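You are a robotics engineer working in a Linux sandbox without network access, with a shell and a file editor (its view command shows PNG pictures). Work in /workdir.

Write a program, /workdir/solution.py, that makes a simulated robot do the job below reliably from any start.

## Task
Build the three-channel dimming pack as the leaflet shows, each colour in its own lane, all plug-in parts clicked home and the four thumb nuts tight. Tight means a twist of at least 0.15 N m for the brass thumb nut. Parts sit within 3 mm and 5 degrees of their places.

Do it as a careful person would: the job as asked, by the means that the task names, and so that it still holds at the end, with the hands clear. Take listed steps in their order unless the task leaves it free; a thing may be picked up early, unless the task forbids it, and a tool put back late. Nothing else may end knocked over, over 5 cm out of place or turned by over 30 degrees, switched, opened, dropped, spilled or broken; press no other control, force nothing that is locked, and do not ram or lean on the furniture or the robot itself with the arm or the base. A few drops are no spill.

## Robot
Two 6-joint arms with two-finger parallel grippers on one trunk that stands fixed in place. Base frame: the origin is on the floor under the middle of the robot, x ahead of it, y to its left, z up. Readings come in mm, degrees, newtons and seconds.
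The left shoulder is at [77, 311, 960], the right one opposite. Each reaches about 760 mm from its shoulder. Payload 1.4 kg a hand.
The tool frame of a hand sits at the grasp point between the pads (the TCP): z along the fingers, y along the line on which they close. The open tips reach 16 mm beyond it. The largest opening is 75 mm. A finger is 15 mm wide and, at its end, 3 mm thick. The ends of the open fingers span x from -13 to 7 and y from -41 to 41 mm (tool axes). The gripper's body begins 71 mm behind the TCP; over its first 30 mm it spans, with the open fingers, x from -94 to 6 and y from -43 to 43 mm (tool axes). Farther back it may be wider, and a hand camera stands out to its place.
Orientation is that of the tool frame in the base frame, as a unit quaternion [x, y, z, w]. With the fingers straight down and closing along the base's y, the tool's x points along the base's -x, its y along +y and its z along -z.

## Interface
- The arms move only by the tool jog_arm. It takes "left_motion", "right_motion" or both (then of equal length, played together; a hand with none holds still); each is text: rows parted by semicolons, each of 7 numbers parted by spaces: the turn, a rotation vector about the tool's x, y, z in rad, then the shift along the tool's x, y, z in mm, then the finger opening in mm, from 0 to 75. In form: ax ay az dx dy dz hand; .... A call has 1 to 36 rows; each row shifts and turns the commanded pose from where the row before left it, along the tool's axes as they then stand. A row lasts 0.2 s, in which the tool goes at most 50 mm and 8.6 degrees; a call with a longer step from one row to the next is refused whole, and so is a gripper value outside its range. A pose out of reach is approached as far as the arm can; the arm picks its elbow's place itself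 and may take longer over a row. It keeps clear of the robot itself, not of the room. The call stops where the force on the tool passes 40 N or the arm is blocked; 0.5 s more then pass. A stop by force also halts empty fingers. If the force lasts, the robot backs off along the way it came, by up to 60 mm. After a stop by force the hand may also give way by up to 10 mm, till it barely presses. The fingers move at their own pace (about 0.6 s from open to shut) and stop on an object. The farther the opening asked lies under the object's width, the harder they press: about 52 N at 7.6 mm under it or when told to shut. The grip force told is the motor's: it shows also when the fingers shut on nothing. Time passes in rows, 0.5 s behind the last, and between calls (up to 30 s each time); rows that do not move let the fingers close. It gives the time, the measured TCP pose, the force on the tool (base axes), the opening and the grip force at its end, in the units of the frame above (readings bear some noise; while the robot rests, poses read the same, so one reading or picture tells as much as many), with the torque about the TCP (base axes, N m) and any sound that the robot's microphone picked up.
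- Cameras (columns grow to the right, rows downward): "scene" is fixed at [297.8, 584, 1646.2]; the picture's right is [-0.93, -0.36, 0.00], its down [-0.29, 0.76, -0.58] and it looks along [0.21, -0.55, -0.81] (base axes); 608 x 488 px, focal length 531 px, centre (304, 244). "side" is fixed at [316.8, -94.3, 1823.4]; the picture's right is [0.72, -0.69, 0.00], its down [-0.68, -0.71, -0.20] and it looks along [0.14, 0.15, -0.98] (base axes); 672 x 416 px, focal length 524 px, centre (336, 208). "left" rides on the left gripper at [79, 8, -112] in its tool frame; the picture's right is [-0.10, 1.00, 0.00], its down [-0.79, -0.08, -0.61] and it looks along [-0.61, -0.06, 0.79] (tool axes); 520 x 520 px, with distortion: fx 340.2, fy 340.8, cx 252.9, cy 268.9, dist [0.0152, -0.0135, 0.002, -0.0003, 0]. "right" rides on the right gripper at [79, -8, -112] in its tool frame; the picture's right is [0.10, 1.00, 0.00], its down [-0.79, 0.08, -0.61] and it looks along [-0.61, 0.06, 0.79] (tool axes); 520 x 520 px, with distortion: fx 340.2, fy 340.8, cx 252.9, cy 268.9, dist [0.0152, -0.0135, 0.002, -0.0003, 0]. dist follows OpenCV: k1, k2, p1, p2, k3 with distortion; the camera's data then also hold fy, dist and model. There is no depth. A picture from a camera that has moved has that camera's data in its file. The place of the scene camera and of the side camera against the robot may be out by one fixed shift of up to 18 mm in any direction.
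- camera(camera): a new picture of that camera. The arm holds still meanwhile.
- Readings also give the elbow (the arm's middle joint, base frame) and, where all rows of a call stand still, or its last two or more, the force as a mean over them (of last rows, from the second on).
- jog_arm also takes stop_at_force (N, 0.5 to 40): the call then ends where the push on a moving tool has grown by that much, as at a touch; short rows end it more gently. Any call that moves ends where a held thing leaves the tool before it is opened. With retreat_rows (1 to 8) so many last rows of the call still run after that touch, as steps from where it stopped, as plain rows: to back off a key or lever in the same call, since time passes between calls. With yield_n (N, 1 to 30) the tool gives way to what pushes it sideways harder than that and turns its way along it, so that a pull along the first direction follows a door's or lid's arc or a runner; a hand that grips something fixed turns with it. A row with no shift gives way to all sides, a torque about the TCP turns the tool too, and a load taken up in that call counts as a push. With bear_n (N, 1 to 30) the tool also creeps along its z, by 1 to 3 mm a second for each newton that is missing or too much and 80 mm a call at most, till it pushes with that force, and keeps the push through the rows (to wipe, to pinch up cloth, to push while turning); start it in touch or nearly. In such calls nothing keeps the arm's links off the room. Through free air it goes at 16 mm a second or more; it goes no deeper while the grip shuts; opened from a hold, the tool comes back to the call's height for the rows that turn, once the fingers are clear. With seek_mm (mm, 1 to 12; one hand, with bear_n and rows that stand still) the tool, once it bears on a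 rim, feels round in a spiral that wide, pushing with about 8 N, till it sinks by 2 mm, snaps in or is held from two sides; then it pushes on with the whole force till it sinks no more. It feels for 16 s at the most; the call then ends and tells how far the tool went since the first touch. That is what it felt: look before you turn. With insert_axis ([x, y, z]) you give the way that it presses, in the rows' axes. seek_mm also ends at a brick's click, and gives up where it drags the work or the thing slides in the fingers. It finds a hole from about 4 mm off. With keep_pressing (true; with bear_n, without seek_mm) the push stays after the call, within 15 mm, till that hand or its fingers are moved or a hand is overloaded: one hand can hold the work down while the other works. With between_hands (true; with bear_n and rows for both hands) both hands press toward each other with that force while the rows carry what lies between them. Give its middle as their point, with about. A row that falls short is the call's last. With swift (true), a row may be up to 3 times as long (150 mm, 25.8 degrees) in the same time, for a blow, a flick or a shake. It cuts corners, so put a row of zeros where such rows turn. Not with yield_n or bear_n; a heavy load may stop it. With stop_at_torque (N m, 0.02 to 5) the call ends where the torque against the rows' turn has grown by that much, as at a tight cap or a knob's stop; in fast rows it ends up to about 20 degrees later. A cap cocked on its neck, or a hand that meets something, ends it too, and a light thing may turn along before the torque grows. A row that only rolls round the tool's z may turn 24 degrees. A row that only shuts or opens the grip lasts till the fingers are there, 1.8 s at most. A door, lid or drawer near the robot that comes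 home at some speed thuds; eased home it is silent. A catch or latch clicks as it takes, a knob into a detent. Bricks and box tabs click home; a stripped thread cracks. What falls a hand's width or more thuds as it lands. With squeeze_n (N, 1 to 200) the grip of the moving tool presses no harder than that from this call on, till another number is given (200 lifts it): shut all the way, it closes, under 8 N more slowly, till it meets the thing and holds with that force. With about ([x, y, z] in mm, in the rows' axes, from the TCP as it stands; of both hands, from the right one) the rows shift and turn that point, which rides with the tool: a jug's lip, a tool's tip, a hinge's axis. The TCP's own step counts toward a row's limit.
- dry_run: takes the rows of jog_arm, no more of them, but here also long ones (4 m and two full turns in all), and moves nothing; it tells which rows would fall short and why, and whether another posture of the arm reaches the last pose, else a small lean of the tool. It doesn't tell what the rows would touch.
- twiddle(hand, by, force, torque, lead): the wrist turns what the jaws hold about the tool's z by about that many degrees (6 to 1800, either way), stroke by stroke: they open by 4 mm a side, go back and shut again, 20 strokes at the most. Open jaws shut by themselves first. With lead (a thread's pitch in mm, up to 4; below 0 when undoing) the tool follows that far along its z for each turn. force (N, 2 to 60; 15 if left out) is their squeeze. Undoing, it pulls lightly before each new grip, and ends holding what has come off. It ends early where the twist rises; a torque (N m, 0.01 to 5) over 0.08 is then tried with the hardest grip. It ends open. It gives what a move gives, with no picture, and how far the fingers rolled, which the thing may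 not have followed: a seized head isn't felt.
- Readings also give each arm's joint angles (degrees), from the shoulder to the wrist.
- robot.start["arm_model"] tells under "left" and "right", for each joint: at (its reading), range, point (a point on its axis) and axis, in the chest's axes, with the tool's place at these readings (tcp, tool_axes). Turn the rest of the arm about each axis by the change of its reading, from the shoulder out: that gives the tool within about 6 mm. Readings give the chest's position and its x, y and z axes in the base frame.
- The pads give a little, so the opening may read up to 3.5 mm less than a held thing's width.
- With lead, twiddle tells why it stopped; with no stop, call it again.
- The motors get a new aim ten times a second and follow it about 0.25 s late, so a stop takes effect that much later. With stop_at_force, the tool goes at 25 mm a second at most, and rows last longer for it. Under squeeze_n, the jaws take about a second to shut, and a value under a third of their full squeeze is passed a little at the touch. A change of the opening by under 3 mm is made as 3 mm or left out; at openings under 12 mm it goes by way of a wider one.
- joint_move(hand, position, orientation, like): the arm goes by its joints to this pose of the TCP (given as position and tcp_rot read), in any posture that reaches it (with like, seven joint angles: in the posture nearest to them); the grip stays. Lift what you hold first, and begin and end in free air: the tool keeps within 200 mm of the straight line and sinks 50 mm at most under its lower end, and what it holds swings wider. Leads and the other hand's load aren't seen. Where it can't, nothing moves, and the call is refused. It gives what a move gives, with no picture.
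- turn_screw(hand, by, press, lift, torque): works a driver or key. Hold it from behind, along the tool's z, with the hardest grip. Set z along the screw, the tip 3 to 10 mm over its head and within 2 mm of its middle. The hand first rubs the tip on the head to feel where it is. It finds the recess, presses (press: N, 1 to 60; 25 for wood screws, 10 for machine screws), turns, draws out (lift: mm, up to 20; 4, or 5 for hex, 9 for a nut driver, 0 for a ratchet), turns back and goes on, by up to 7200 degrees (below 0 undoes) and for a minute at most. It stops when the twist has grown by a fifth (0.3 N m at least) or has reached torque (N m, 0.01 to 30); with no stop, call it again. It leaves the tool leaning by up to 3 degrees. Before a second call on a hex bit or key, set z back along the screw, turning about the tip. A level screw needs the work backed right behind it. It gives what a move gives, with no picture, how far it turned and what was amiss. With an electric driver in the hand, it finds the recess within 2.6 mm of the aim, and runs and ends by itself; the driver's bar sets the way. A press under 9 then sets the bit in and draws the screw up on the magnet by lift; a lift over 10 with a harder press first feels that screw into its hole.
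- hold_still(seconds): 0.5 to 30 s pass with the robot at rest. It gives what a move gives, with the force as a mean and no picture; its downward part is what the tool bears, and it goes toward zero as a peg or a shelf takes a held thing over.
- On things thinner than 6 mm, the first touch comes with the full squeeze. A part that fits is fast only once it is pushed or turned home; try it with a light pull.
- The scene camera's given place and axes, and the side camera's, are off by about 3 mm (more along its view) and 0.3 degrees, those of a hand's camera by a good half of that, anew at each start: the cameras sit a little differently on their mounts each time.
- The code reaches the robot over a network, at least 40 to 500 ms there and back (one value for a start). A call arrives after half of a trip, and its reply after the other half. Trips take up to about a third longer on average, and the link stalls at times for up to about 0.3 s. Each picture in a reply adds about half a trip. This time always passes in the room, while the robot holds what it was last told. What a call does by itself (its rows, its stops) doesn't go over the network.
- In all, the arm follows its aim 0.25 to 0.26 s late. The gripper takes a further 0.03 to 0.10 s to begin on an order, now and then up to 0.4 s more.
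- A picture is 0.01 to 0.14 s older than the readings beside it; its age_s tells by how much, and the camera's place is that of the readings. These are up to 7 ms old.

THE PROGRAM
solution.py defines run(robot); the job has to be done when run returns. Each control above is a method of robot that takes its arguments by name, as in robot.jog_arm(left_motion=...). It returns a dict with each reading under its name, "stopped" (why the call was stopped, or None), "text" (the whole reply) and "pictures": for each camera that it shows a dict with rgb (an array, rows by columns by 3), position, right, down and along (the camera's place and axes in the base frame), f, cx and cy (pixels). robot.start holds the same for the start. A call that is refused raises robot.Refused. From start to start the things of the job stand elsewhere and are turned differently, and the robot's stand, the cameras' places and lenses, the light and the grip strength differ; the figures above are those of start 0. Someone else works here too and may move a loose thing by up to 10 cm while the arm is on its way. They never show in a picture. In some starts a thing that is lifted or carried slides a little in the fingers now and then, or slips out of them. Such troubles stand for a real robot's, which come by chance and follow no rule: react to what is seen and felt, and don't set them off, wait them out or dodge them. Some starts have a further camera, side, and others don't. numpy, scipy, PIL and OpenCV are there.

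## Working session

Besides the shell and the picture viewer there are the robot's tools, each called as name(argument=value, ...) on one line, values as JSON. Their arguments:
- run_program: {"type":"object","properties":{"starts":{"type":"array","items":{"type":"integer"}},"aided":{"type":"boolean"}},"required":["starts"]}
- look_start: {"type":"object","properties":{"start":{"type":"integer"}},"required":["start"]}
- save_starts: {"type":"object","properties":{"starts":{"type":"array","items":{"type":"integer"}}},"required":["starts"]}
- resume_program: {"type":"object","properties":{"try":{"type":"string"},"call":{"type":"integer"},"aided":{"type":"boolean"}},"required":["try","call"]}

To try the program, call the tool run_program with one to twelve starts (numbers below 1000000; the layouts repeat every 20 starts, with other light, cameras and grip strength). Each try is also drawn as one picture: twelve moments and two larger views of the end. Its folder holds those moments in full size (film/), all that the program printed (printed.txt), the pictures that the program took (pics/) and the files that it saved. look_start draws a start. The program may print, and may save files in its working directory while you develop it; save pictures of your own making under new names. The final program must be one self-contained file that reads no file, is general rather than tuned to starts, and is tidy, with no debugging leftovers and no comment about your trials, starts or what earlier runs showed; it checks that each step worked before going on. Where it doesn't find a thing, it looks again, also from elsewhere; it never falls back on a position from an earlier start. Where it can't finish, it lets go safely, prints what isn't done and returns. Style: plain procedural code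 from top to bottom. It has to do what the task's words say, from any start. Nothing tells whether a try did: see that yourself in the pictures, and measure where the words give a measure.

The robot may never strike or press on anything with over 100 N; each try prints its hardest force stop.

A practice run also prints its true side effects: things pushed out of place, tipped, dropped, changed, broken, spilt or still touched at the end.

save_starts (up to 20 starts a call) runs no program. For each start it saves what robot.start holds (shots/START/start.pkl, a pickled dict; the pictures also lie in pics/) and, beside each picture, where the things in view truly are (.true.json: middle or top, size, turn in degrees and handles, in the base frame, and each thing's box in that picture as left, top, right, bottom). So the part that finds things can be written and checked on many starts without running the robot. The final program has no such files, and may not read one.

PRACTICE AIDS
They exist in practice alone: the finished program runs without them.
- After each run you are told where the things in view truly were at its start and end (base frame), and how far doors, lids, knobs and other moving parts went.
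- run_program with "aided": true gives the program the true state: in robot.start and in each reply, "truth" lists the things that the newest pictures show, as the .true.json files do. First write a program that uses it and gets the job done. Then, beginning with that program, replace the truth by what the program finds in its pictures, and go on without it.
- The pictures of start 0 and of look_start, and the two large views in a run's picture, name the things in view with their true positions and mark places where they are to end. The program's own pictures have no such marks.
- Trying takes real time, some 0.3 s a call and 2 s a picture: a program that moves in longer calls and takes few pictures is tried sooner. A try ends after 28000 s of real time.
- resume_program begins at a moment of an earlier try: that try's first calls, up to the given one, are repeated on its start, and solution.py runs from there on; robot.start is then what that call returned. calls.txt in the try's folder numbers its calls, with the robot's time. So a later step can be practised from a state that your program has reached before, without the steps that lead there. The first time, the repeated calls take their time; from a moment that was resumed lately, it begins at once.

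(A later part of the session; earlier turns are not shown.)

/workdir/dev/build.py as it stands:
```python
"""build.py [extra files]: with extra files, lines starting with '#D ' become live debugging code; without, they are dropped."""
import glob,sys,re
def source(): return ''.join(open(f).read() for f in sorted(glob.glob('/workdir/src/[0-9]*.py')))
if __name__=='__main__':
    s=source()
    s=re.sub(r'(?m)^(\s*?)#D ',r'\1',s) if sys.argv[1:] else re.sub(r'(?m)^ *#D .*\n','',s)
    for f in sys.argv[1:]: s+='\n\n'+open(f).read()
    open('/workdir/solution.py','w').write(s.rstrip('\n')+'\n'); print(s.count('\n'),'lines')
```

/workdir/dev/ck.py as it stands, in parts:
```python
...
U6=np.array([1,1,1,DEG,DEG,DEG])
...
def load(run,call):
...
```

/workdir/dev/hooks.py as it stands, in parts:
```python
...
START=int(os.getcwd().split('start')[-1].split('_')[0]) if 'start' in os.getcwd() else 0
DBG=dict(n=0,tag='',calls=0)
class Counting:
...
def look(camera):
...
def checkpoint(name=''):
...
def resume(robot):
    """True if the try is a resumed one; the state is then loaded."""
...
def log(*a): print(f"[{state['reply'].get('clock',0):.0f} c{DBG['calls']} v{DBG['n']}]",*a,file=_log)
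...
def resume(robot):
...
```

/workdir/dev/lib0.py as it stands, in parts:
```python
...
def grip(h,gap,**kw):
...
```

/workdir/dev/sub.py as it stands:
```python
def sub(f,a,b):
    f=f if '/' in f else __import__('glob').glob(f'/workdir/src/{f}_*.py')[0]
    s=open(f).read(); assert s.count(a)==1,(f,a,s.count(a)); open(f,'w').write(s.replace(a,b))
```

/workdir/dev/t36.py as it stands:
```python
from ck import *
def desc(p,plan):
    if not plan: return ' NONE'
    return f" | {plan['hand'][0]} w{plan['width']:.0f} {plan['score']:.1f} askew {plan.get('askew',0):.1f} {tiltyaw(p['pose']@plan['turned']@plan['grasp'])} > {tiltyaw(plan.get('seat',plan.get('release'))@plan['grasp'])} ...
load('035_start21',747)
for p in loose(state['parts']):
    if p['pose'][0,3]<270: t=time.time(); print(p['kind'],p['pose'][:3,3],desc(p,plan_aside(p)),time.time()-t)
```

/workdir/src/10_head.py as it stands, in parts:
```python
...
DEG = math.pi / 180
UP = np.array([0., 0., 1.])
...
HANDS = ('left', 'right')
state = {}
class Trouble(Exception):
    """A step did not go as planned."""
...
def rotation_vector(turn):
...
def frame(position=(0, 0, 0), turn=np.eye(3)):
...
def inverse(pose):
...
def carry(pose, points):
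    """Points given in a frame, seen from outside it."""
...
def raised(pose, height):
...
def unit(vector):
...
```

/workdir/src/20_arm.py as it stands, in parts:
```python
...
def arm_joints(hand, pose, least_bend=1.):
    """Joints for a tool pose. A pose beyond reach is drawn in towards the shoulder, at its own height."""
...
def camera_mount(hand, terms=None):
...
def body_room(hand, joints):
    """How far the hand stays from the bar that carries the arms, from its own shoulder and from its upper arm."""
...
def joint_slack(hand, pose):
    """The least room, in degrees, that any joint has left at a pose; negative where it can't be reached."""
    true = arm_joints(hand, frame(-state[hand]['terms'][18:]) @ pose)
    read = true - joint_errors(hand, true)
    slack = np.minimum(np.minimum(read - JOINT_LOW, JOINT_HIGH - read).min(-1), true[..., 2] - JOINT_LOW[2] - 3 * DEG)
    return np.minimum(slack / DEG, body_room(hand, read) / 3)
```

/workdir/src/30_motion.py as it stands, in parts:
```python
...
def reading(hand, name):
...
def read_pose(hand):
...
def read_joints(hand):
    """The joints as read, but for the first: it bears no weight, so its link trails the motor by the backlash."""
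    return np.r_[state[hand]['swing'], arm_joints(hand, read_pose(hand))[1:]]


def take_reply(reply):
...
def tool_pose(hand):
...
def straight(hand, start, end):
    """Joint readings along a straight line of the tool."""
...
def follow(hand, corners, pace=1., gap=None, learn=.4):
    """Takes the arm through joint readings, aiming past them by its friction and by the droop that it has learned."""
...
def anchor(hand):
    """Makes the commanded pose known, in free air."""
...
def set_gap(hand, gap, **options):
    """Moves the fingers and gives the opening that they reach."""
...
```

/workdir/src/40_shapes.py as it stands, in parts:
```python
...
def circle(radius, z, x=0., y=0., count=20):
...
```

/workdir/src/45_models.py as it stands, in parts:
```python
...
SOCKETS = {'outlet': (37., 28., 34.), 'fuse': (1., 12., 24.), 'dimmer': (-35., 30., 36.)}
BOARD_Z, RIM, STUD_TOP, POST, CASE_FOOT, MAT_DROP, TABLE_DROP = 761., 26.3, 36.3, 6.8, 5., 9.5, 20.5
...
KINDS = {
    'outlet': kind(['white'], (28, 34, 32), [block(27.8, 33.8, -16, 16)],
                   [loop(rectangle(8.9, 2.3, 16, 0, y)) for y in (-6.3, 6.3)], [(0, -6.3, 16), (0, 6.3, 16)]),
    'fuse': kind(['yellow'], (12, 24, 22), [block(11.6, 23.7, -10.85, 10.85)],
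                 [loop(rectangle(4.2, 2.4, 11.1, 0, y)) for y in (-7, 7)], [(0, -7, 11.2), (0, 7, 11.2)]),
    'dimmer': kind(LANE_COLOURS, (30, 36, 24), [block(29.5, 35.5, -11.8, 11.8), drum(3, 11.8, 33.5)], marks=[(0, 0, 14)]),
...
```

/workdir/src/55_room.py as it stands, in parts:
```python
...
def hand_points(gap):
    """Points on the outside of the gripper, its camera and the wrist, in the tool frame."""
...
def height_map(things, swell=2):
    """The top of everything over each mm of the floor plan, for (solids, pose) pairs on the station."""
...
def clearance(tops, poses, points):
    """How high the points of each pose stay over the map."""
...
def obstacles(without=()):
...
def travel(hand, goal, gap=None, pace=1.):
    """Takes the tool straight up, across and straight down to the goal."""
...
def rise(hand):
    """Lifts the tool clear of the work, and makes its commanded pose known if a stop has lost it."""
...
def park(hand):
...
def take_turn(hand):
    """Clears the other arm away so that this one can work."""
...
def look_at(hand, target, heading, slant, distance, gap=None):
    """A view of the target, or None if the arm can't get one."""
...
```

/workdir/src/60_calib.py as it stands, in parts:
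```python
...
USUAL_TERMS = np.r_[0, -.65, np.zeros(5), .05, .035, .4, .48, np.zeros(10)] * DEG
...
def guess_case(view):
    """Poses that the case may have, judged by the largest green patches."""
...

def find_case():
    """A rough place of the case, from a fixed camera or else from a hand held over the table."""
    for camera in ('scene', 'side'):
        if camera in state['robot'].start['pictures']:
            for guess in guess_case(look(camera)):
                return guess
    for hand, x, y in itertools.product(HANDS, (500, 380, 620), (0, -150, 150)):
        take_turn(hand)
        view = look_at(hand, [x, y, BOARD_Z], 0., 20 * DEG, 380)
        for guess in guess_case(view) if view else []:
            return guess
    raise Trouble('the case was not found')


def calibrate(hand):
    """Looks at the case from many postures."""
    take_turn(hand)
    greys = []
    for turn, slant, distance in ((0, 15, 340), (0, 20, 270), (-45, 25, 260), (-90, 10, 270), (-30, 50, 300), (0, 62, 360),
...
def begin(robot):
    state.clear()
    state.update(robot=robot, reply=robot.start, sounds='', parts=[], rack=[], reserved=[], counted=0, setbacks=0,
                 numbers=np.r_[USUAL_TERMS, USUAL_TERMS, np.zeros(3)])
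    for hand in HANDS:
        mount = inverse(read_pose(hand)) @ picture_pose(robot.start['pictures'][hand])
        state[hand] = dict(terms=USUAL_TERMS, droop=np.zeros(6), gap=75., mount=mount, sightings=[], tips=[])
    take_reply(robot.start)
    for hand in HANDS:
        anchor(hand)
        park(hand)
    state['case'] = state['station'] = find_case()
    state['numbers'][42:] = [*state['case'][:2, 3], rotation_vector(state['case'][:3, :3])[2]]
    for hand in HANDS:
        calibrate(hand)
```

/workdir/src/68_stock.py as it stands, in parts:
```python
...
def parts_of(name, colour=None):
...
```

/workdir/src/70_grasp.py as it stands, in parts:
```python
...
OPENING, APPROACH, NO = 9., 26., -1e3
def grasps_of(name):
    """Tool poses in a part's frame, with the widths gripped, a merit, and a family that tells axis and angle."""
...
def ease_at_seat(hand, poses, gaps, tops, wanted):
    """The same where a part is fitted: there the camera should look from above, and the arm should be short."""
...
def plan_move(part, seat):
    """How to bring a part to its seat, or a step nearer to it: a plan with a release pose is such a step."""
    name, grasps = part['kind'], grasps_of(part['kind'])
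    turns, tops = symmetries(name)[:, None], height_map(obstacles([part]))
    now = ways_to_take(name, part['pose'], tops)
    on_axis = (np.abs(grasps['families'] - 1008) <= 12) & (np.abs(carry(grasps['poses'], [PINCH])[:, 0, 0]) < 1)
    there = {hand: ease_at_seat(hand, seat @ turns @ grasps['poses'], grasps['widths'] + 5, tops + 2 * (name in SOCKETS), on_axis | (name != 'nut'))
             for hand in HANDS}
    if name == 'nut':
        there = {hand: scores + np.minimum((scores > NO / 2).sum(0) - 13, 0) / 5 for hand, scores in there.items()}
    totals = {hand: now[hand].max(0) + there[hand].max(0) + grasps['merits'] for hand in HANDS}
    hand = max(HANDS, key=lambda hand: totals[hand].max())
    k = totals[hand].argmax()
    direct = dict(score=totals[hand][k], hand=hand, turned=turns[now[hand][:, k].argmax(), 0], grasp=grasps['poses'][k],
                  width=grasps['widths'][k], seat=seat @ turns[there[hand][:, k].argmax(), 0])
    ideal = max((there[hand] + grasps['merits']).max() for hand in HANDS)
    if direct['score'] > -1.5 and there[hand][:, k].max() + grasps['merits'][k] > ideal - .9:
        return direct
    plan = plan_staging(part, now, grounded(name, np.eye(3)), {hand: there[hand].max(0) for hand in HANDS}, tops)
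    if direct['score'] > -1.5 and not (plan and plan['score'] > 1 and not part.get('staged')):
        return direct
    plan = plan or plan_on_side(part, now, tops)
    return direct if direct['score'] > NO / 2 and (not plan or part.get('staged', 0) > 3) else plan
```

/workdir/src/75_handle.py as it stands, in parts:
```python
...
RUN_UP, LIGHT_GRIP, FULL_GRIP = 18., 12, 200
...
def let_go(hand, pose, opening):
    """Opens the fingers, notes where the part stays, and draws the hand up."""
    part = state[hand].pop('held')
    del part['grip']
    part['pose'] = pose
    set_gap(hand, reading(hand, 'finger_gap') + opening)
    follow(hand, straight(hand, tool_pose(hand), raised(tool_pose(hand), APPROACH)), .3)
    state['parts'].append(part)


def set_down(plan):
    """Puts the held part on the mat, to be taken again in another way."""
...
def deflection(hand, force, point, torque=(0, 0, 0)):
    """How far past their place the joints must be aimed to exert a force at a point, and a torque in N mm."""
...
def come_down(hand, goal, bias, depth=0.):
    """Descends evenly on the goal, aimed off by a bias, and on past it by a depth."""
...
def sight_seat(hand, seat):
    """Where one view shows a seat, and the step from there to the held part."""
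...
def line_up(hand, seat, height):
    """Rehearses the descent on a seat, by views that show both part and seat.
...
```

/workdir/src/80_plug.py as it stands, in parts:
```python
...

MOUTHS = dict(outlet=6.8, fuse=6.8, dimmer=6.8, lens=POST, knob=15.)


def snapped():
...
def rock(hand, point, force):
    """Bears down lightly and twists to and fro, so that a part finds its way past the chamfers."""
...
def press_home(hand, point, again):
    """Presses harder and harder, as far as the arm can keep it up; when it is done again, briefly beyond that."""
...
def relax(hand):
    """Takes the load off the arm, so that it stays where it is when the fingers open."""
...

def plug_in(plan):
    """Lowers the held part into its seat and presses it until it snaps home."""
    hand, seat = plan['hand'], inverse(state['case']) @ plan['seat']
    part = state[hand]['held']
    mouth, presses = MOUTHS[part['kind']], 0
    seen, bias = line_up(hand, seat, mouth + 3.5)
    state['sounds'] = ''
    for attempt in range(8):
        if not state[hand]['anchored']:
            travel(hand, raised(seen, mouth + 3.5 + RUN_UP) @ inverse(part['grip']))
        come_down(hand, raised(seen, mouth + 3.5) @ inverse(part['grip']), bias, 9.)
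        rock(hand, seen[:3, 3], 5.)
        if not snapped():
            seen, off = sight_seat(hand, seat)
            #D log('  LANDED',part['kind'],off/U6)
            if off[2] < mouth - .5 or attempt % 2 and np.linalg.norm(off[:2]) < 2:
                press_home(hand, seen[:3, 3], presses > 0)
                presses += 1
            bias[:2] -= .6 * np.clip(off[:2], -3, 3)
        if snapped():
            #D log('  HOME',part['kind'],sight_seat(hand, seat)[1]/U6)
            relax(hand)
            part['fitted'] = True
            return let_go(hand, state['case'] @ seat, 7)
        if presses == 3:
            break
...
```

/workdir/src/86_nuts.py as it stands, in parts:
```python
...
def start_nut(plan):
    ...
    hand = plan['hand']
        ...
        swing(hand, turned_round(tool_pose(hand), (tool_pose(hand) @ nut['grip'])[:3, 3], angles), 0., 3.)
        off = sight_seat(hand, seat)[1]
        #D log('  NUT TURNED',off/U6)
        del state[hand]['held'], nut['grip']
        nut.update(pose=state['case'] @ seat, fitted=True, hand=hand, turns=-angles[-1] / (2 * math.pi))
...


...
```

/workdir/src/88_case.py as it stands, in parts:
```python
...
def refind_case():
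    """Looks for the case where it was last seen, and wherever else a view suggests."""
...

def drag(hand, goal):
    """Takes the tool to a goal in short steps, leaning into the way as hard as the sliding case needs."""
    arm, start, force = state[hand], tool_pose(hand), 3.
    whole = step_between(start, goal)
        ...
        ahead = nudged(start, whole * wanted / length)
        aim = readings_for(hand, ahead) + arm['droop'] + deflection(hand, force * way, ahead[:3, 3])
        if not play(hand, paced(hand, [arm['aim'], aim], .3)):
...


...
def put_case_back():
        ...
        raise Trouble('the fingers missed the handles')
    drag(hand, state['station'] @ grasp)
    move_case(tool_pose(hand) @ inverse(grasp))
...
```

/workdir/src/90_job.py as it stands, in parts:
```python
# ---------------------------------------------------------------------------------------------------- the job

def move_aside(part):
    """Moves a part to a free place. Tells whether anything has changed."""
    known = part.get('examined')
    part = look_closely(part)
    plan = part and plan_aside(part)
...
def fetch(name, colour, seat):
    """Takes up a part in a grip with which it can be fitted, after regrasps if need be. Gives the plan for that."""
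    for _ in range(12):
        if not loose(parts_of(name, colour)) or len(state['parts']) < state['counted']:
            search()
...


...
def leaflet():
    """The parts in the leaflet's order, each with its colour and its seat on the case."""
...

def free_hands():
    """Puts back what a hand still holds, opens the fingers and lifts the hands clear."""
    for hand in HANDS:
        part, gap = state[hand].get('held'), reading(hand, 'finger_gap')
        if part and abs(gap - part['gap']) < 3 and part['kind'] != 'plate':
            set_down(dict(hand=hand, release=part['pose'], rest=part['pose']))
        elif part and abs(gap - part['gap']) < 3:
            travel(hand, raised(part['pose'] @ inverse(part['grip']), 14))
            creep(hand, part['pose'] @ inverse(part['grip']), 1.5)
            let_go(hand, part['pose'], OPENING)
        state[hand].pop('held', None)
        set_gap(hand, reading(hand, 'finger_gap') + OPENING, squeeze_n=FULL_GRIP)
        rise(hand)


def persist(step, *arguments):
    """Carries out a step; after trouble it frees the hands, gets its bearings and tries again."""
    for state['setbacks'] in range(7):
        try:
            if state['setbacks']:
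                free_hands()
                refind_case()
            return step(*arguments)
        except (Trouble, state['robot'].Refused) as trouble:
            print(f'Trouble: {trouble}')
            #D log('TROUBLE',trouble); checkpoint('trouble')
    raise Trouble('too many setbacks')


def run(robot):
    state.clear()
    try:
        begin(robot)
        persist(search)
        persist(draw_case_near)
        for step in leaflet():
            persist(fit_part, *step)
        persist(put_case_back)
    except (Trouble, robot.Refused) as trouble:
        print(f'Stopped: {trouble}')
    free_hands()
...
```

```bash
cd /workdir; grep -v "refit\|creep\|line_up\|found\|case match\|twist\|  end \|stops so far\|nut turns" runs/035_start22/log.txt | cut -c1-170 | awk '/FITTED nut/{n++} n>=4' | head -150
```

```text
[2529 c1292 v343] CK 1292 FITTED nut yellow
[2539 c1298 v346]   examined red lens [  -0.9 -274.4   -4.1] tilt 0 score 0.89 lead 0.17 marks 0.00 sunk -2.65 3 views
[2539 c1298 v346] plan red lens [  -0.9 -274.4   -4.1] tilt 0 score 0.89 lead 0.17 marks 0.00 sunk -2.65 ('right', 17.0, '1.1', 't-8 y8', 't-8 y35', True)
[2551 c1305 v347]     shut 16.0 for 17.0 58.4
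[2577 c1321 v354]   LANDED lens [-0.94 -0.37  2.91 -0.3   0.13 -0.16]
[2577 c1322 v354]   !! jog_arm None ['heard: snap']
[2579 c1322 v354]     press 12 J2 3.6 snap
[2579 c1323 v355]   HOME lens [-0.6  -0.56  1.97 -0.31  0.75 -0.01]
[2584 c1326 v355] CK 1326 FITTED lens red
[2596 c1332 v358]   examined green lens [ -41.9 -324.4   -4.6] tilt 0 score 0.95 lead 0.20 marks 0.00 sunk -1.81 3 views
[2596 c1332 v358] plan green lens [ -41.9 -324.4   -4.6] tilt 0 score 0.95 lead 0.20 marks 0.00 sunk -1.81 ('right', 17.0, '1.1', 't-8 y-91', 't-8 y-1', True)
[2610 c1339 v359]     shut 15.8 for 17.0 58.2
[2630 c1351 v364]   LANDED lens [ 0.43 -1.18 11.25  0.09 -0.21 -0.39]
[2636 c1354 v365]   LANDED lens [ 0.33  0.84 11.44  0.22 -0.16 -0.35]
[2639 c1355 v365]     press 12 J2 3.4 
[2641 c1356 v365]     press 16 J2 4.5 
[2643 c1357 v365]     press 20 J2 5.6 
[2646 c1358 v365]     press 24 J2 6.7 
[2648 c1359 v365]     press 28 J2 7.8 
[2651 c1360 v365]     press 32 J2 8.9 
[2654 c1361 v365]     press 36 J2 10.1 
[2656 c1362 v365]     press 38 J2 10.6 
[2662 c1365 v366]   LANDED lens [ 0.76 -0.15  6.31  0.01  8.46 -0.14]
[2669 c1368 v367]   LANDED lens [-0.63 -0.48  7.06  0.1  -0.26 -0.1 ]
[2672 c1369 v367]     press 38 J2 10.6 
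[2672 c1370 v367]   !! jog_arm stopped in row 7 (right hand): the force on the tool passed its limit at 40 N (the readings are from after the stop); the commanded pose is
[2674 c1370 v367]     press 46 J2 12.8 
[2674 c1371 v367]   !! jog_arm stopped in row 6 (right hand): the force on the tool passed its limit at 48 N (the readings are from after the stop); the commanded pose is
[2677 c1371 v367]     press 53 J2 14.9 
[2686 c1377 v368]   LANDED lens [-2.79  0.22 10.11  0.04 16.67  0.14]
[2693 c1380 v369]   LANDED lens [-2.28  0.67  7.9  -0.42 -0.38  0.28]
[2700 c1383 v370]   LANDED lens [ 1.63  2.04  7.92 -0.06 -1.03  0.11]
[2706 c1386 v371]   LANDED lens [-0.62  1.44  7.89 -0.09 -0.91  0.24]
[2710 c1387 v371]     press 38 J2 10.6 
[2710 c1388 v371]   !! jog_arm stopped in row 11 (right hand): the force on the tool passed its limit at 41 N (the readings are from after the stop); the commanded pose i
[2713 c1388 v371]     press 46 J2 12.7 
[2713 c1389 v371]   !! jog_arm stopped in row 10 (right hand): the force on the tool passed its limit at 44 N (the readings are from after the stop); the commanded pose i
[2716 c1389 v371]     press 53 J2 14.9 
[2716 c1389 v371] TROUBLE the lens did not go home
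[2716 c1389 v371] CK 1389 trouble
[2751 c1410 v376]   examined green lens [ -39.9 -326.3   -4.6] tilt 0 score 0.98 lead 0.21 marks 0.00 sunk -1.85 3 views
[2751 c1410 v376] plan green lens [ -39.9 -326.3   -4.6] tilt 0 score 0.98 lead 0.21 marks 0.00 sunk -1.85 ('right', 17.0, '1.1', 't-8 y-71', 't-8 y-1', True)
[2764 c1417 v377]     shut 15.8 for 17.0 58.0
[2782 c1427 v381]   LANDED lens [-2.49 -0.57  6.3   0.26 -1.08 -0.17]
[2788 c1430 v382]   LANDED lens [ 2.46  1.15 12.33  0.67 -0.28 -0.19]
[2795 c1433 v383]   LANDED lens [ 1.56 -0.56 12.33  0.46 -0.34 -0.22]
[2801 c1436 v384]   LANDED lens [ 1.    0.32 12.37  0.5  -0.51 -0.22]
[2804 c1437 v384]     press 12 J2 3.4 
[2806 c1438 v384]     press 16 J2 4.5 
[2808 c1439 v384]     press 20 J2 5.6 
[2811 c1440 v384]     press 24 J2 6.7 
[2813 c1441 v384]     press 28 J2 7.8 
[2816 c1442 v384]     press 32 J2 8.9 
[2819 c1443 v384]     press 36 J2 10.1 
[2822 c1444 v384]     press 38 J2 10.6 
[2827 c1447 v385]   LANDED lens [ 1.97 -0.2   6.37  0.57 13.8  -0.5 ]
[2834 c1450 v386]   LANDED lens [-3.69 -1.03 11.65  0.21  0.01 -0.14]
[2841 c1453 v387]   LANDED lens [ 0.11 -0.17  6.76  0.31 -0.18 -0.45]
[2847 c1456 v388]   LANDED lens [-0.44 -0.21  6.85  0.16 -0.14 -0.55]
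[2851 c1457 v388]     press 38 J2 10.6 
[2851 c1458 v388]   !! jog_arm stopped in row 8 (right hand): the force on the tool passed its limit at 41 N (the readings are from after the stop); the commanded pose is
[2853 c1458 v388]     press 46 J2 12.8 
[2853 c1459 v388]   !! jog_arm stopped in row 7 (right hand): the force on the tool passed its limit at 46 N (the readings are from after the stop); the commanded pose is
[2855 c1459 v388]     press 53 J2 14.9 
[2855 c1459 v388] TROUBLE the lens did not go home
[2855 c1459 v388] CK 1459 trouble
[2888 c1479 v393]   examined green lens [ -39.4 -323.1   -4.3] tilt 0 score 0.95 lead 0.23 marks 0.00 sunk -2.47 3 views
[2888 c1479 v393] plan green lens [ -39.4 -323.1   -4.3] tilt 0 score 0.95 lead 0.23 marks 0.00 sunk -2.47 ('right', 17.0, '1.4', 't-8 y-93', 't-8 y-1', True)
[2902 c1486 v394]     shut 15.8 for 17.0 57.7
[2919 c1496 v398]   LANDED lens [-0.6  -0.27  3.62  0.22  0.21 -0.57]
[2919 c1497 v398]   !! jog_arm None ['heard: snap']
[2922 c1497 v398]     press 12 J2 3.3 snap
[2922 c1498 v399]   HOME lens [-2.05 -0.32  4.51  0.32  4.44 -0.56]
[2927 c1501 v399] CK 1501 FITTED lens green
[2937 c1507 v402]   examined blue lens [ -32.8 -211.1   -4.9] tilt 0 score 0.96 lead 0.21 marks 0.00 sunk -1.21 3 views
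[2937 c1507 v402] plan blue lens [ -32.8 -211.1   -4.9] tilt 0 score 0.96 lead 0.21 marks 0.00 sunk -1.21 ('right', 17.0, '1.0', 't-4 y-65', 't-4 y-1', True)
[2953 c1516 v403]     shut 15.8 for 17.0 58.0
[2967 c1525 v406]   !! jog_arm None ['heard: snap']
[2970 c1526 v407]   HOME lens [-1.91 -0.17  3.93 -0.15  0.67 -0.4 ]
[2975 c1529 v407] CK 1529 FITTED lens blue
[2985 c1535 v410]   examined red knob [  38.5 -322.1    0.8] tilt 1 score 0.71 lead 0.41 marks 0.00 sunk -2.07 3 views
[2985 c1535 v410] plan red knob [  38.5 -322.1    0.8] tilt 1 score 0.71 lead 0.41 marks 0.00 sunk -2.07 ('right', 26.0, '1.7', 't-1 y61', 't-0 y-1', True)
[3000 c1545 v411]     shut 26.5 for 26.0 57.7
[3018 c1555 v415]   LANDED knob [ 0.22  1.08  4.03  0.37  0.15 -0.08]
[3020 c1556 v415]     press 12 J2 3.4 
[3023 c1557 v415]     press 16 J2 4.5 
[3025 c1558 v415]     press 20 J2 5.6 
[3025 c1559 v415]   !! jog_arm None ['heard: snap']
[3027 c1559 v415]     press 24 J2 6.7 snap
[3027 c1560 v416]   HOME knob [-0.09  0.83  1.29  0.26  1.56 -0.19]
[3032 c1563 v416] CK 1563 FITTED knob red
[3043 c1569 v419]   examined green knob [  50.9 -260.8    0.2] tilt 1 score 0.69 lead 0.39 marks 0.00 sunk -0.97 3 views
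[3043 c1569 v419] plan green knob [  50.9 -260.8    0.2] tilt 1 score 0.69 lead 0.39 marks 0.00 sunk -0.97 ('right', 26.0, '1.5', 't-1 y46', 't-0 y-1', True)
[3053 c1575 v420]     shut 26.5 for 26.0 57.8
[3070 c1585 v424]   LANDED knob [ 0.44  0.81  2.96  0.48  0.52 -0.38]
[3072 c1586 v424]     press 12 J2 3.1 
[3074 c1587 v424]     press 16 J2 4.1 
[3074 c1588 v424]   !! jog_arm None ['heard: snap']
[3077 c1588 v424]     press 20 J2 5.1 snap
[3077 c1589 v425]   HOME knob [-0.14  1.01  1.04  0.72  0.5  -0.08]
[3082 c1592 v425] CK 1592 FITTED knob green
[3092 c1598 v428]   examined blue knob [   6.4 -367.2    0.9] tilt 1 score 0.69 lead 0.40 marks 0.00 sunk -2.04 3 views
[3092 c1598 v428] plan blue knob [   6.4 -367.2    0.9] tilt 1 score 0.69 lead 0.40 marks 0.00 sunk -2.04 ('right', 26.0, '1.7', 't-1 y68', 't-0 y-1', True)
[3104 c1604 v429]     shut 26.5 for 26.0 58.2
[3120 c1614 v433]   LANDED knob [ 0.24  0.61  5.03  0.36 -0.65 -0.34]
[3123 c1615 v433]     press 12 J2 2.8 
[3123 c1616 v433]   !! jog_arm None ['heard: snap']
[3125 c1616 v433]     press 16 J2 3.8 snap
[3125 c1617 v434]   HOME knob [ 0.09  0.43  0.74  0.19 -1.54 -0.29]
[3130 c1620 v434] CK 1620 FITTED knob blue
[3146 c1632 v436]     drag 2 of 128 F 4.7 [-13.98  -0.78  -0.18  -0.67   2.43  -0.05]
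[3148 c1633 v436]     drag 3 of 128 F 7.5 [-15.11  -1.53   0.02  -0.66   3.02  -0.07]
[3150 c1634 v436]     drag 4 of 128 F 10.3 [-15.01  -1.91   0.31  -0.64   3.02  -0.19]
[3150 c1635 v436]   !! jog_arm stopped in row 4 (right hand): the arm was blocked; the commanded pose is now the measured one []
[3159 c1641 v437] BACK [-129.49    0.42    0.      0.      0.     -0.34]
[3159 c1641 v437] TROUBLE the pack did not follow
[3159 c1641 v437] CK 1641 trouble
[3180 c1658 v440]     drag 2 of 127 F 5.7 [-14.04  -1.09   0.31  -0.69   2.68  -0.13]
[3182 c1659 v440]     drag 3 of 127 F 8.5 [-14.81  -1.77   0.53  -0.92   2.8   -0.16]
[3183 c1660 v440]     drag 4 of 127 F 11.3 [-15.11  -1.95   0.45  -0.92   2.92  -0.16]
[3185 c1661 v440]     drag 5 of 127 F 14.1 [-15.02  -2.72   0.64  -0.9    2.93  -0.28]
[3187 c1662 v440]     drag 81 of 127 F 6.9 [ 59.49  -3.04   2.32  -0.03 -12.49  -2.6 ]
[3189 c1663 v440]     drag 84 of 127 F 8.5 [-12.96  -4.02   1.38  -1.13   2.69  -2.29]
[3189 c1664 v440]   !! jog_arm stopped in row 3 (right hand): the arm was blocked; the commanded pose is now the measured one []
[3198 c1670 v441] BACK [-47.44  -1.9    0.     0.     0.    -2.87]
[3198 c1670 v441] TROUBLE the pack did not follow
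[3198 c1670 v441] CK 1670 trouble
[3215 c1684 v444]     drag 2 of 48 F 4.7 [-13.83  -0.88   1.01  -0.42   3.19  -0.77]
[3217 c1685 v444]     drag 3 of 48 F 7.5 [-15.47  -2.07   1.02  -0.52   3.32  -1.03]
[3218 c1686 v444]     drag 4 of 48 F 10.3 [-14.92  -2.48   1.11  -0.52   3.32  -1.05]
[3220 c1687 v444]     drag 5 of 48 F 13.1 [-14.41  -3.02   1.28  -0.65   3.22  -0.89]
[3220 c1688 v444]   !! jog_arm stopped in row 4 (right hand): the arm was blocked; the commanded pose is now the measured one []
[3229 c1694 v445] BACK [-11.46  -0.36   0.     0.     0.    -2.9 ]
[3229 c1694 v445] ALL DONE
```

```bash
cd /workdir/dev; cp -r ../src ../tmp/src_before_036; python3 - <<'EOF'
from sub import sub
s=open('/workdir/src/80_plug.py').read()
i=s.index('def plug_in(plan):')
s=s[:i]+'''def gauge_grip(hand, excess):
    """Corrects the held part's depth in the picture, which one view hardly tells, when it seems too high by so much."""
    part, tool = state[hand]['held'], tool_pose(hand)
    sight = unit((tool @ (part['grip'] - camera_mount(hand)))[:3, 3])
    shift = -np.clip(excess, -7, 7) * sight / sight[2]
    part['grip'] = inverse(tool) @ frame(shift) @ tool @ part['grip']
    return shift


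def touch_mouth(hand, seat, seen, bias):
    """Sets the held part on the mouth of its seat, a little aside, to feel how deep it lies in the grip."""
    part = state[hand]['held']
    mouth = MOUTHS[part['kind']]
    sides = raised(seen, mouth) @ inverse(part['grip']) @ frame([[0, -ASIDE, 0], [0, ASIDE, 0]])
    side = sides[clearance(height_map(obstacles(), 4), sides, hand_points(part['gap'])).argmax()]
    come_down(hand, raised(side, 3.5), bias, 11.)
    off = sight_seat(hand, seat)[1]
    #D log('  TOUCH',part['kind'],off/U6,'excess %.1f'%(off[2]-mouth),'tool over aim %.1f'%(tool_pose(hand)[2,3]-side[2,3]))
    if abs(off[:3] @ side[:3, 1]) > 2.3:
        gauge_grip(hand, off[2] - mouth)


def plug_in(plan):
    """Lowers the held part into its seat, feeling round for it if need be, and presses it until it snaps home."""
    hand, seat = plan['hand'], inverse(state['case']) @ plan['seat']
    part = state[hand]['held']
    mouth, presses = MOUTHS[part['kind']], 0
    seen, bias = line_up(hand, seat, mouth + 3.5)
    state['sounds'] = ''
    touch_mouth(hand, seat, seen, bias)
    for attempt, aim in enumerate([np.zeros(3)] * 3 + [*circle(1.2, 0, count=7)[[0, 3, 6, 2, 5, 1, 4]]]):
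        if snapped() or presses == 2:
            break
        goal = frame(aim) @ raised(seen, mouth + 3.5) @ inverse(part['grip'])
        if not state[hand]['anchored']:
            travel(hand, raised(goal, RUN_UP))
        come_down(hand, goal, bias, 9.)
        rock(hand, seen[:3, 3], 5.)
        if not snapped():
            seen, off = sight_seat(hand, seat)
            #D log('  LANDED',part['kind'],off/U6,'aim',aim[:2],'tips %.1f'%(carry(inverse(part['grip']),hand_points(part['gap']))[:,2].min()+KINDS[part['kind']]['size'][2]/2))
            if off[2] > mouth + .7:
                off[:3] += gauge_grip(hand, off[2] - mouth)
            if off[2] < mouth - 1.2 or part['kind'] in SOCKETS and attempt % 4 == 3:
                press_home(hand, seen[:3, 3], presses > 0)
                presses += 1
            bias[:2] -= .6 * np.clip(off[:2] - aim[:2], -3, 3)
    if not snapped():
        raise Trouble(f'the {part["kind"]} did not go home')
    #D log('  HOME',part['kind'],sight_seat(hand, seat)[1]/U6)
    relax(hand)
    part['fitted'] = True
    let_go(hand, state['case'] @ seat, 7)


'''
s=s.replace("knob=15.)\n","knob=15.)\nASIDE = 4.2\n")
open('/workdir/src/80_plug.py','w').write(s)
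sub('75','''    part['pose'] = pose
    set_gap(hand, reading(hand, 'finger_gap') + opening)
    follow(hand, straight(hand, tool_pose(hand), raised(tool_pose(hand), APPROACH)), .3)
    state['parts'].append(part)
''','''    part['pose'] = pose
    state['parts'].append(part)
    set_gap(hand, reading(hand, 'finger_gap') + opening)
    follow(hand, straight(hand, tool_pose(hand), raised(tool_pose(hand), APPROACH)), .3)
''')
sub('86','''        off = sight_seat(hand, seat)[1]
        #D log('  NUT TURNED',off/U6)
''','')
sub('70','''    there = {hand: ease_at_seat(hand, seat @ turns @ grasps['poses'], grasps['widths'] + 5, tops + 2 * (name in SOCKETS), on_axis | (name != 'nut'))
             for hand in HANDS}
''','''    margin = (2, 3.5)[state['setbacks'] % 2] * (name in SOCKETS)
    there = {hand: ease_at_seat(hand, seat @ turns @ grasps['poses'], grasps['widths'] + 5, tops + margin, on_axis | (name != 'nut'))
             for hand in HANDS}
''')
sub('20','''    """The least room, in degrees, that any joint has left at a pose; negative where it can't be reached."""
''','''    """The least room, in degrees, that any joint has left at a pose; negative where it can't be reached.

    Room to the robot's own body counts as well. Each setback allows a closer pass; the arm keeps clear by itself.
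    """
''')
sub('20',"body_room(hand, read) / 3)","body_room(hand, read) / 3 + min(state['setbacks'], 4))")
sub('88','''def drag(hand, goal):
    """Takes the tool to a goal in short steps, leaning into the way as hard as the sliding case needs."""
''','''def drag(hand, goal, lift=0.):
    """Takes the tool to a goal in short steps, leaning into the way as hard as the sliding case needs.

    A lifting force takes some of the case's weight off the mat.
    """
''')
sub('88',"deflection(hand, force * way, ahead[:3, 3])","deflection(hand, force * way + lift * UP, ahead[:3, 3])")
sub('88',"drag(hand, state['station'] @ grasp)","drag(hand, state['station'] @ grasp, 9.)")
EOF
cat t37.py; cat ck.py
```

```text
from env import *
exec(open('t36.py').read().split("load(")[0].replace('from ck import *',''))
def tiltyaw(T): return 't%.0f y%.0f'%(math.asin(np.clip(T[2,0],-1,1))/DEG*-1, math.atan2(-T[0,1],T[1,1])/DEG)
R=[x for s in 'ab' for x in pickle.load(open(f'../tmp/close{s}.pkl','rb'))]
for i in (19,9,5,16):
    for h in HANDS: state[h]['tips']=[]
    recal(DATA[i]); state.update(station=state['case'],rack=[block(132,232,-20,0,27,-262)],reserved=[],setbacks=0)
    state['parts']=[dict(r,shape=shape_of(r)) for j,k,r in R if j==i]
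    for p in state['parts']:
        if not 270<p['pose'][0,3]<680: t=time.time(); print(i,p['kind'],p['pose'][:3,3],desc(p,plan_aside(p)),'%.1f s'%(time.time()-t))
"""Loads the program with a checkpoint's state."""
import sys,pickle,os,re,time,glob
sys.path.insert(0,'/workdir/dev'); import build
exec(compile(re.sub(r'(?m)^ *#D .*\n','',build.source()),'solution','exec'))
np.set_printoptions(precision=2,suppress=True,linewidth=200)
U6=np.array([1,1,1,DEG,DEG,DEG])
def shape_of(part): return PLATE if part['kind']=='plate' else KINDS[part['kind']]['shape']
def tiltyaw(T): return 't%.0f y%.0f'%(math.asin(np.clip(T[2,0],-1,1))/DEG*-1, math.atan2(-T[0,1],T[1,1])/DEG)
def load(run,call):
    S,D=pickle.load(open(f'/workdir/runs/{run}/ck{call}.pkl','rb')); state.clear(); state.update(S)
    for p in state['parts']+[state[h]['held'] for h in HANDS if state[h].get('held')]: p['shape']=shape_of(p)
def loadview(run,n):
    """A saved view, with the state of that moment."""
    d=pickle.load(open(f'/workdir/runs/{run}/v{n:04d}.pkl','rb')); p=dict(d['p']); p['rgb']=cv2.imdecode(p['rgb'],1); h=d['hand']; x=d['extra']
    state.setdefault(h,{}).update(terms=d['terms'],mount=d['mount'],grey=x['grey'],held=x['held'] and dict(x['held'],shape=shape_of(x['held'])))
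    state.update(case=d['case'],parts=[dict(q,shape=shape_of(q)) for q in x['parts']],numbers=x['numbers'])
    v=make_view(p); v.update(hand=h,joints=d['joints'],gap=d['gap']); place_view(v); return v
```

```bash
cd /workdir; ls runs/035_start22 | grep -v "pkl$"; ls runs/035_start22/film; cat runs/035_start22/printed.txt | tail -20
```

```text
calls.txt
film
film.png
log.txt
pics
printed.txt
solution.py
00_0s.png
01_69s.png
02_167s.png
03_320s.png
04_610s.png
05_837s.png
06_1033s.png
07_1412s.png
08_1937s.png
09_2386s.png
10_2785s.png
11_3239s.png
Trouble: the fuse did not go home
Trouble: the fuse did not go home
Trouble: the fingers missed the dimmer
Trouble: the lens did not go home
Trouble: the lens did not go home
Trouble: the pack did not follow
Trouble: the pack did not follow
```

```bash
cd /workdir/dev; python3 - <<'EOF'
from sub import sub
s=open('/workdir/src/90_job.py').read()
i=s.index('def free_hands():')
s=s[:i]+'''def free_hands():
    """Puts back what a hand still holds, opens the fingers and lifts the hands clear."""
    for hand in HANDS:
        part = state[hand].get('held')
        if part and abs(reading(hand, 'finger_gap') - part['gap']) < 3:
            set_down(dict(hand=hand, release=part['pose'], rest=part['pose']))
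        state[hand].pop('held', None)
        set_gap(hand, reading(hand, 'finger_gap') + OPENING, squeeze_n=FULL_GRIP)
        rise(hand)


def withdraw():
    free_hands()
    for hand in HANDS:
        park(hand)


def persist(step, *arguments):
    """Carries out a step and tells whether it worked. After trouble it frees the hands and tries again."""
    for state['setbacks'] in range(7 if step is withdraw or state['reply']['clock'] < TIME_LIMIT else 0):
        try:
            if state['setbacks']:
                free_hands()
            if state['setbacks'] and state['counted'] and step is not withdraw:
                refind_case()
            step(*arguments)
            return True
        except (Trouble, state['robot'].Refused) as trouble:
            print(f'Setback: {trouble}')
            #D log('TROUBLE',trouble); checkpoint('trouble')
    return False


def run(robot):
    begin(robot)
    steps = leaflet()
    if persist(locate_case) and all(persist(calibrate, hand) for hand in HANDS) and persist(search):
        persist(draw_case_near)
        while steps and persist(fit_part, *steps[0]):
            steps.pop(0)
        if not steps and not persist(put_case_back):
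            print('Not done: sliding the pack back to where the case stood')
    if not persist(withdraw):
        print('Not done: moving the hands clear')
    print('Not done: ' + ', '.join(f'{colour} {name}' for name, colour, _ in steps) if steps else 'The pack is built.')
'''
s=s.replace("# ---------------------------------------------------------------------------------------------------- the job\n\n","# ---------------------------------------------------------------------------------------------------- the job\n\nTIME_LIMIT = 10000.\n\n\n")
s=s.replace("    for _ in range(12):\n        if not loose","    for _ in range(9):\n        if not loose")
open('/workdir/src/90_job.py','w').write(s)
sub('60','''def find_case():
    """A rough place of the case, from a fixed camera or else from a hand held over the table."""
    for camera in ('scene', 'side'):
        if camera in state['robot'].start['pictures']:
            for guess in guess_case(look(camera)):
                return guess
    for hand, x, y in itertools.product(HANDS, (500, 380, 620), (0, -150, 150)):
        take_turn(hand)
        view = look_at(hand, [x, y, BOARD_Z], 0., 20 * DEG, 380)
        for guess in guess_case(view) if view else []:
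            return guess
    raise Trouble('the case was not found')


def calibrate(hand):
    """Looks at the case from many postures."""
    take_turn(hand)
''','''def overviews():
    """Views of the table: from the fixed cameras, and then from a hand held over it."""
    for camera in ('scene', 'side'):
        if camera in state['robot'].start['pictures'] and not state['setbacks']:
            yield look(camera)
    for hand, x, y in itertools.product(HANDS, (500, 380, 620), (0, -150, 150)):
        take_turn(hand)
        yield look_at(hand, [x, y, BOARD_Z], 0., 20 * DEG, 380)


def locate_case():
    """Finds a rough place of the case."""
    for hand in HANDS:
        anchor(hand)
        park(hand)
    guess = next((guess for view in overviews() if view for guess in guess_case(view)), None)
    if guess is None:
        raise Trouble('the case was not found')
    state['case'] = state['station'] = guess
    state['numbers'][42:] = [*guess[:2, 3], rotation_vector(guess[:3, :3])[2]]


def calibrate(hand):
    """Looks at the case from many postures."""
    if state['setbacks'] and not any(state[other]['sightings'] for other in HANDS):
        locate_case()
    take_turn(hand)
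''')
sub('60','''        state[hand] = dict(terms=USUAL_TERMS, droop=np.zeros(6), gap=75., mount=mount, sightings=[], tips=[])
    take_reply(robot.start)
    for hand in HANDS:
        anchor(hand)
        park(hand)
    state['case'] = state['station'] = find_case()
    state['numbers'][42:] = [*state['case'][:2, 3], rotation_vector(state['case'][:3, :3])[2]]
    for hand in HANDS:
        calibrate(hand)
''','''        state[hand] = dict(terms=USUAL_TERMS, droop=np.zeros(6), gap=75., mount=mount, sightings=[], tips=[],
                           aim=read_joints_at_start, anchored=False)
    take_reply(robot.start)
'''.replace('read_joints_at_start','arm_joints(hand, read_pose(hand))'))
EOF
cat > x6.py <<'EOF'
import resource
TIME_LIMIT = 5200.
_persist=persist
def persist(step,*a):
    c=DBG['calls']; ok=_persist(step,*a)
    if DBG['calls']>c: checkpoint(('DONE ' if ok else 'FAILED ')+step.__name__+' '+' '.join(x for x in a if isinstance(x,str))+' rss %d cpu %.0f'%(resource.getrusage(resource.RUSAGE_SELF).ru_maxrss/1024,time.process_time()))
    if step is calibrate: log('case',state['numbers'][42:],'tips',len(state[a[0]]['tips']),np.array(state[a[0]]['terms'][12:15]),'sightings',len(state[a[0]]['sightings']))
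    return ok
def run(robot):
    robot=Counting(robot); steps=leaflet()
    try:
        if not resume(robot):
            DBG['tag']='cal'; begin(robot)
            if not (persist(locate_case) and all(persist(calibrate, hand) for hand in HANDS)): return
        else:
            free_hands()
        DBG['tag']='work'
        if not state['counted']: persist(search)
        if not any(p.get('fitted') for p in state['parts']): persist(draw_case_near)
        while steps and persist(fit_part, *steps[0]): steps.pop(0)
        if not steps and START%2: persist(put_case_back)
        log('ALL DONE' if not steps else 'NOT DONE %d'%len(steps))
    except Exception: log('CRASH',traceback.format_exc()); checkpoint('crash'); return
    persist(withdraw)
EOF
sed -i 's/recal(DATA\[i\]); state.update(station=state\[.case.\],rack=\[block(132,232,-20,0,27,-262)\],reserved=\[\],setbacks=0)/recal(DATA[i]); state.update(station=state["case"],rack=[block(132,232,-20,0,27,-262)],reserved=[],setbacks=int(sys.argv[1]))/; s/for i in (19,9,5,16)/for i in (19,)/' t37.py; sed -i '1a import sys' t37.py; for k in 0 1 2 3 4; do echo setbacks $k; python3 t37.py $k; done; python3 -c "
import numpy, cv2, os; print(cv2.getNumThreads(), os.cpu_count(), os.environ.get('OMP_NUM_THREADS'))"; free -m
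```

```text
setbacks 0
19 fuse [227.21 399.12 750.54]  | l w24 2.1 askew 0.0 t-4 y-55 > t52 y60 [336. 271. 762.] up 1.0 0.4 s
19 fuse [242.15  11.72 757.46]  | r w24 0.2 askew 0.0 t-10 y13 > t-10 y-60 [257. -64. 757.] up 0.0 1.1 s
19 fuse [256.48  76.46 756.63]  | r w24 0.2 askew 0.0 t-2 y28 > t-2 y80 [284.  76. 757.] up 0.0 1.2 s
19 lens [ 247.39 -222.58  757.94]  | r w17 2.0 askew 0.0 t-12 y-10 > t-9 y60 [ 257. -232.  756.] up 1.0 1.4 s
19 nut [183.44 330.93 748.69]  NONE 2.4 s
19 nut [224.06 125.41 757.55]  | r w24 3.2 askew 0.0 t-4 y-45 > t-8 y-20 [284. 132. 760.] up 1.0 1.2 s
19 nut [205.79 199.82 758.08]  | l w24 3.3 askew 0.0 t-8 y10 > t-8 y60 [284. 188. 760.] up 1.0 0.9 s
setbacks 1
19 fuse [227.21 399.12 750.54]  | l w24 2.3 askew 0.0 t-4 y-55 > t52 y60 [336. 271. 762.] up 1.0 0.4 s
19 fuse [242.15  11.72 757.46]  | r w24 0.2 askew 0.0 t-10 y13 > t-10 y-60 [257. -64. 757.] up 0.0 1.2 s
19 fuse [256.48  76.46 756.63]  | r w24 0.3 askew 0.0 t-2 y28 > t-2 y80 [258.  76. 757.] up 0.0 1.2 s
19 lens [ 247.39 -222.58  757.94]  | r w17 2.0 askew 0.0 t-12 y2 > t-9 y60 [ 257. -232.  756.] up 1.0 1.3 s
19 nut [183.44 330.93 748.69]  NONE 2.3 s
19 nut [224.06 125.41 757.55]  | r w24 3.2 askew 0.0 t-4 y-45 > t-8 y-20 [284. 132. 760.] up 1.0 1.0 s
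19 nut [205.79 199.82 758.08]  | r w24 3.3 askew 0.0 t-8 y-26 > t-8 y-40 [284. 160. 760.] up 1.0 1.0 s
setbacks 2
19 fuse [227.21 399.12 750.54]  | l w24 2.5 askew 0.0 t-20 y-55 > t36 y80 [284. 328. 762.] up 1.0 0.3 s
19 fuse [242.15  11.72 757.46]  | r w24 0.5 askew 0.0 t-6 y13 > t-3 y-60 [257. -64. 757.] up 0.0 1.1 s
19 fuse [256.48  76.46 756.63]  | r w24 0.6 askew 0.0 t-2 y28 > t-2 y80 [258.  76. 757.] up 0.0 1.1 s
19 lens [ 247.39 -222.58  757.94]  | r w17 2.3 askew 0.0 t-12 y2 > t-9 y40 [ 257. -232.  756.] up 1.0 1.4 s
19 nut [183.44 330.93 748.69]  | l w24 1.0 askew 3.0 t-28 y4 > t38 y80 [310. 299. 763.] up 0.0 1.9 s
19 nut [224.06 125.41 757.55]  | r w24 3.5 askew 0.0 t-5 y-33 > t-8 y-40 [258. 132. 760.] up 1.0 1.0 s
19 nut [205.79 199.82 758.08]  | r w24 3.7 askew 0.0 t-8 y-26 > t-8 y-40 [258. 160. 760.] up 1.0 0.9 s
setbacks 3
19 fuse [227.21 399.12 750.54]  | l w24 2.4 askew 0.0 t-4 y-55 > t52 y-60 [310. 299. 762.] up 1.0 0.4 s
19 fuse [242.15  11.72 757.46]  | l w24 0.9 askew 0.0 t-10 y13 > t-10 y-100 [283.  20. 757.] up 0.0 1.1 s
19 fuse [256.48  76.46 756.63]  | l w24 0.9 askew 0.0 t-2 y28 > t-2 y80 [284. 160. 757.] up 0.0 1.1 s
19 lens [ 247.39 -222.58  757.94]  | r w17 2.4 askew 0.0 t-12 y2 > t-9 y-0 [ 257. -232.  756.] up 1.0 1.3 s
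19 nut [183.44 330.93 748.69]  | l w24 -0.2 askew 0.0 t-28 y4 > t38 y80 [284. 300. 763.] up 0.0 1.4 s
19 nut [224.06 125.41 757.55]  | l w24 3.9 askew 0.0 t-4 y-57 > t-8 y60 [258. 132. 760.] up 1.0 1.1 s
19 nut [205.79 199.82 758.08]  | l w24 4.2 askew 0.0 t-8 y10 > t-8 y60 [258. 188. 760.] up 1.0 0.9 s
setbacks 4
19 fuse [227.21 399.12 750.54]  | l w24 3.4 askew 0.0 t32 y125 > t-24 y60 [258. 328. 762.] up 1.0 0.3 s
19 fuse [242.15  11.72 757.46]  | l w24 0.5 askew 0.0 t-6 y13 > t-3 y-100 [283.  20. 757.] up 0.0 1.1 s
19 fuse [256.48  76.46 756.63]  | l w24 0.4 askew 0.0 t-2 y28 > t-2 y-80 [258. 160. 757.] up 0.0 1.1 s
19 lens [ 247.39 -222.58  757.94]  | r w17 3.1 askew 0.0 t0 y-70 > t-3 y60 [ 257. -232.  756.] up 1.0 1.4 s
19 nut [183.44 330.93 748.69]  | l w24 -1.5 askew 0.0 t-28 y4 > t38 y80 [284. 300. 763.] up 0.0 1.3 s
19 nut [224.06 125.41 757.55]  | l w24 4.5 askew 0.0 t-20 y-57 > t-24 y60 [258. 132. 760.] up 1.0 1.1 s
19 nut [205.79 199.82 758.08]  | l w24 4.6 askew 0.0 t-24 y-2 > t-24 y60 [258. 188. 760.] up 1.0 0.9 s
2 2 None
               total        used        free      shared  buff/cache   available
Mem:            3984         504        3380          13         333        3480
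Swap:              0           0           0
```

```bash
cd /workdir/dev; cat > t39.py <<'EOF'
from ck import *
import tracemalloc
load('035_start22',93)
tracemalloc.start()
G=globals()
def wrap(n):
    f=G[n]
    def g(*a,**k):
        tracemalloc.reset_peak(); b=tracemalloc.get_traced_memory()[0]; r=f(*a,**k); p=(tracemalloc.get_traced_memory()[1]-b)/1e6
        if p>40: print(n,'%.0f MB'%p,[getattr(x,'shape',x) for x in a if not isinstance(x,dict)][:3])
        return r
    G[n]=g
for n in ('joint_slack','room_at','grounded','free_places','height_map'): wrap(n)
for name,colour,seat in leaflet()[::2]:
    if name!='plate' and parts_of(name,colour): plan_move(parts_of(name,colour)[0],state['case']@seat); print(name,len(grasps_of(name)['poses']))
EOF
python3 t39.py
```

```text
outlet 11340
outlet 11340
fuse 10360
dimmer 11340
dimmer 11340
nut 4744
nut 4744
lens 4772
lens 4772
knob 4744
```

```bash
cd /workdir/dev; sed -i "s/for n in ('joint_slack','room_at','grounded','free_places','height_map'): wrap(n)/for n in ('setting_down','ways_to_take'): wrap(n)/; s/if parts_of/if parts_of/; s/leaflet()\[::2\]/leaflet()[6:9]/" t39.py; python3 t39.py
```

```text
dimmer 11340
dimmer 11340
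dimmer 11340
```

```bash
cd /workdir/dev; python3 - <<'EOF'
s=open('t38.py').read()
s=s.replace("for name,colour,seat in leaflet()[::2]:","""import tracemalloc; tracemalloc.start(); G=globals()
def wrap(n):
    f=G[n]
    def g(*a,**k):
        tracemalloc.reset_peak(); b=tracemalloc.get_traced_memory()[0]; r=f(*a,**k); p=(tracemalloc.get_traced_memory()[1]-b)/1e6
        if p>40: print(n,'%.0f MB'%p,[getattr(x,'shape',x) for x in a if not isinstance(x,dict)][:3])
        return r
    G[n]=g
for n in ('joint_slack','room_at','grounded','free_places','height_map'): wrap(n)
for name,colour,seat in leaflet()[6:9]:""")
open('t39.py','w').write(s)
EOF
python3 t39.py | tail
```

```text
import 93 93 cpu 0.6
views 204 204 cpu 0.8
plate 229 209 cpu 7.8
spots 229 203 cpu 8.3
identify 15 255 215 cpu 15.9
freed 255 195 cpu 15.9
dimmer 469 195 cpu 16.9
dimmer 469 195 cpu 17.7
dimmer 469 195 cpu 18.2
```

```bash
cd /workdir/dev; python3 - <<'EOF'
from sub import sub
sub('70','''    pose = frame(turn=turn)
    return raised(pose, -carry(pose, KINDS[name]['shape']['corners'])[..., 2].min(-1))
''','''    return raised(frame(turn=turn), -(turn[..., 2, :] @ KINDS[name]['shape']['corners'].T).min(-1))
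''')
EOF
python3 t38.py | tail -3; head -c 600 hooks.py >/dev/null; cd ..; python3 dev/build.py dev/hooks.py dev/x6.py; python3 -m pyflakes solution.py 2>/dev/null | head; python3 -c "
import ast;ast.parse(open('solution.py').read())"
```

```text
dimmer 267 222 cpu 18.5
lens 267 222 cpu 19.8
knob 267 222 cpu 21.1
2208 lines
```

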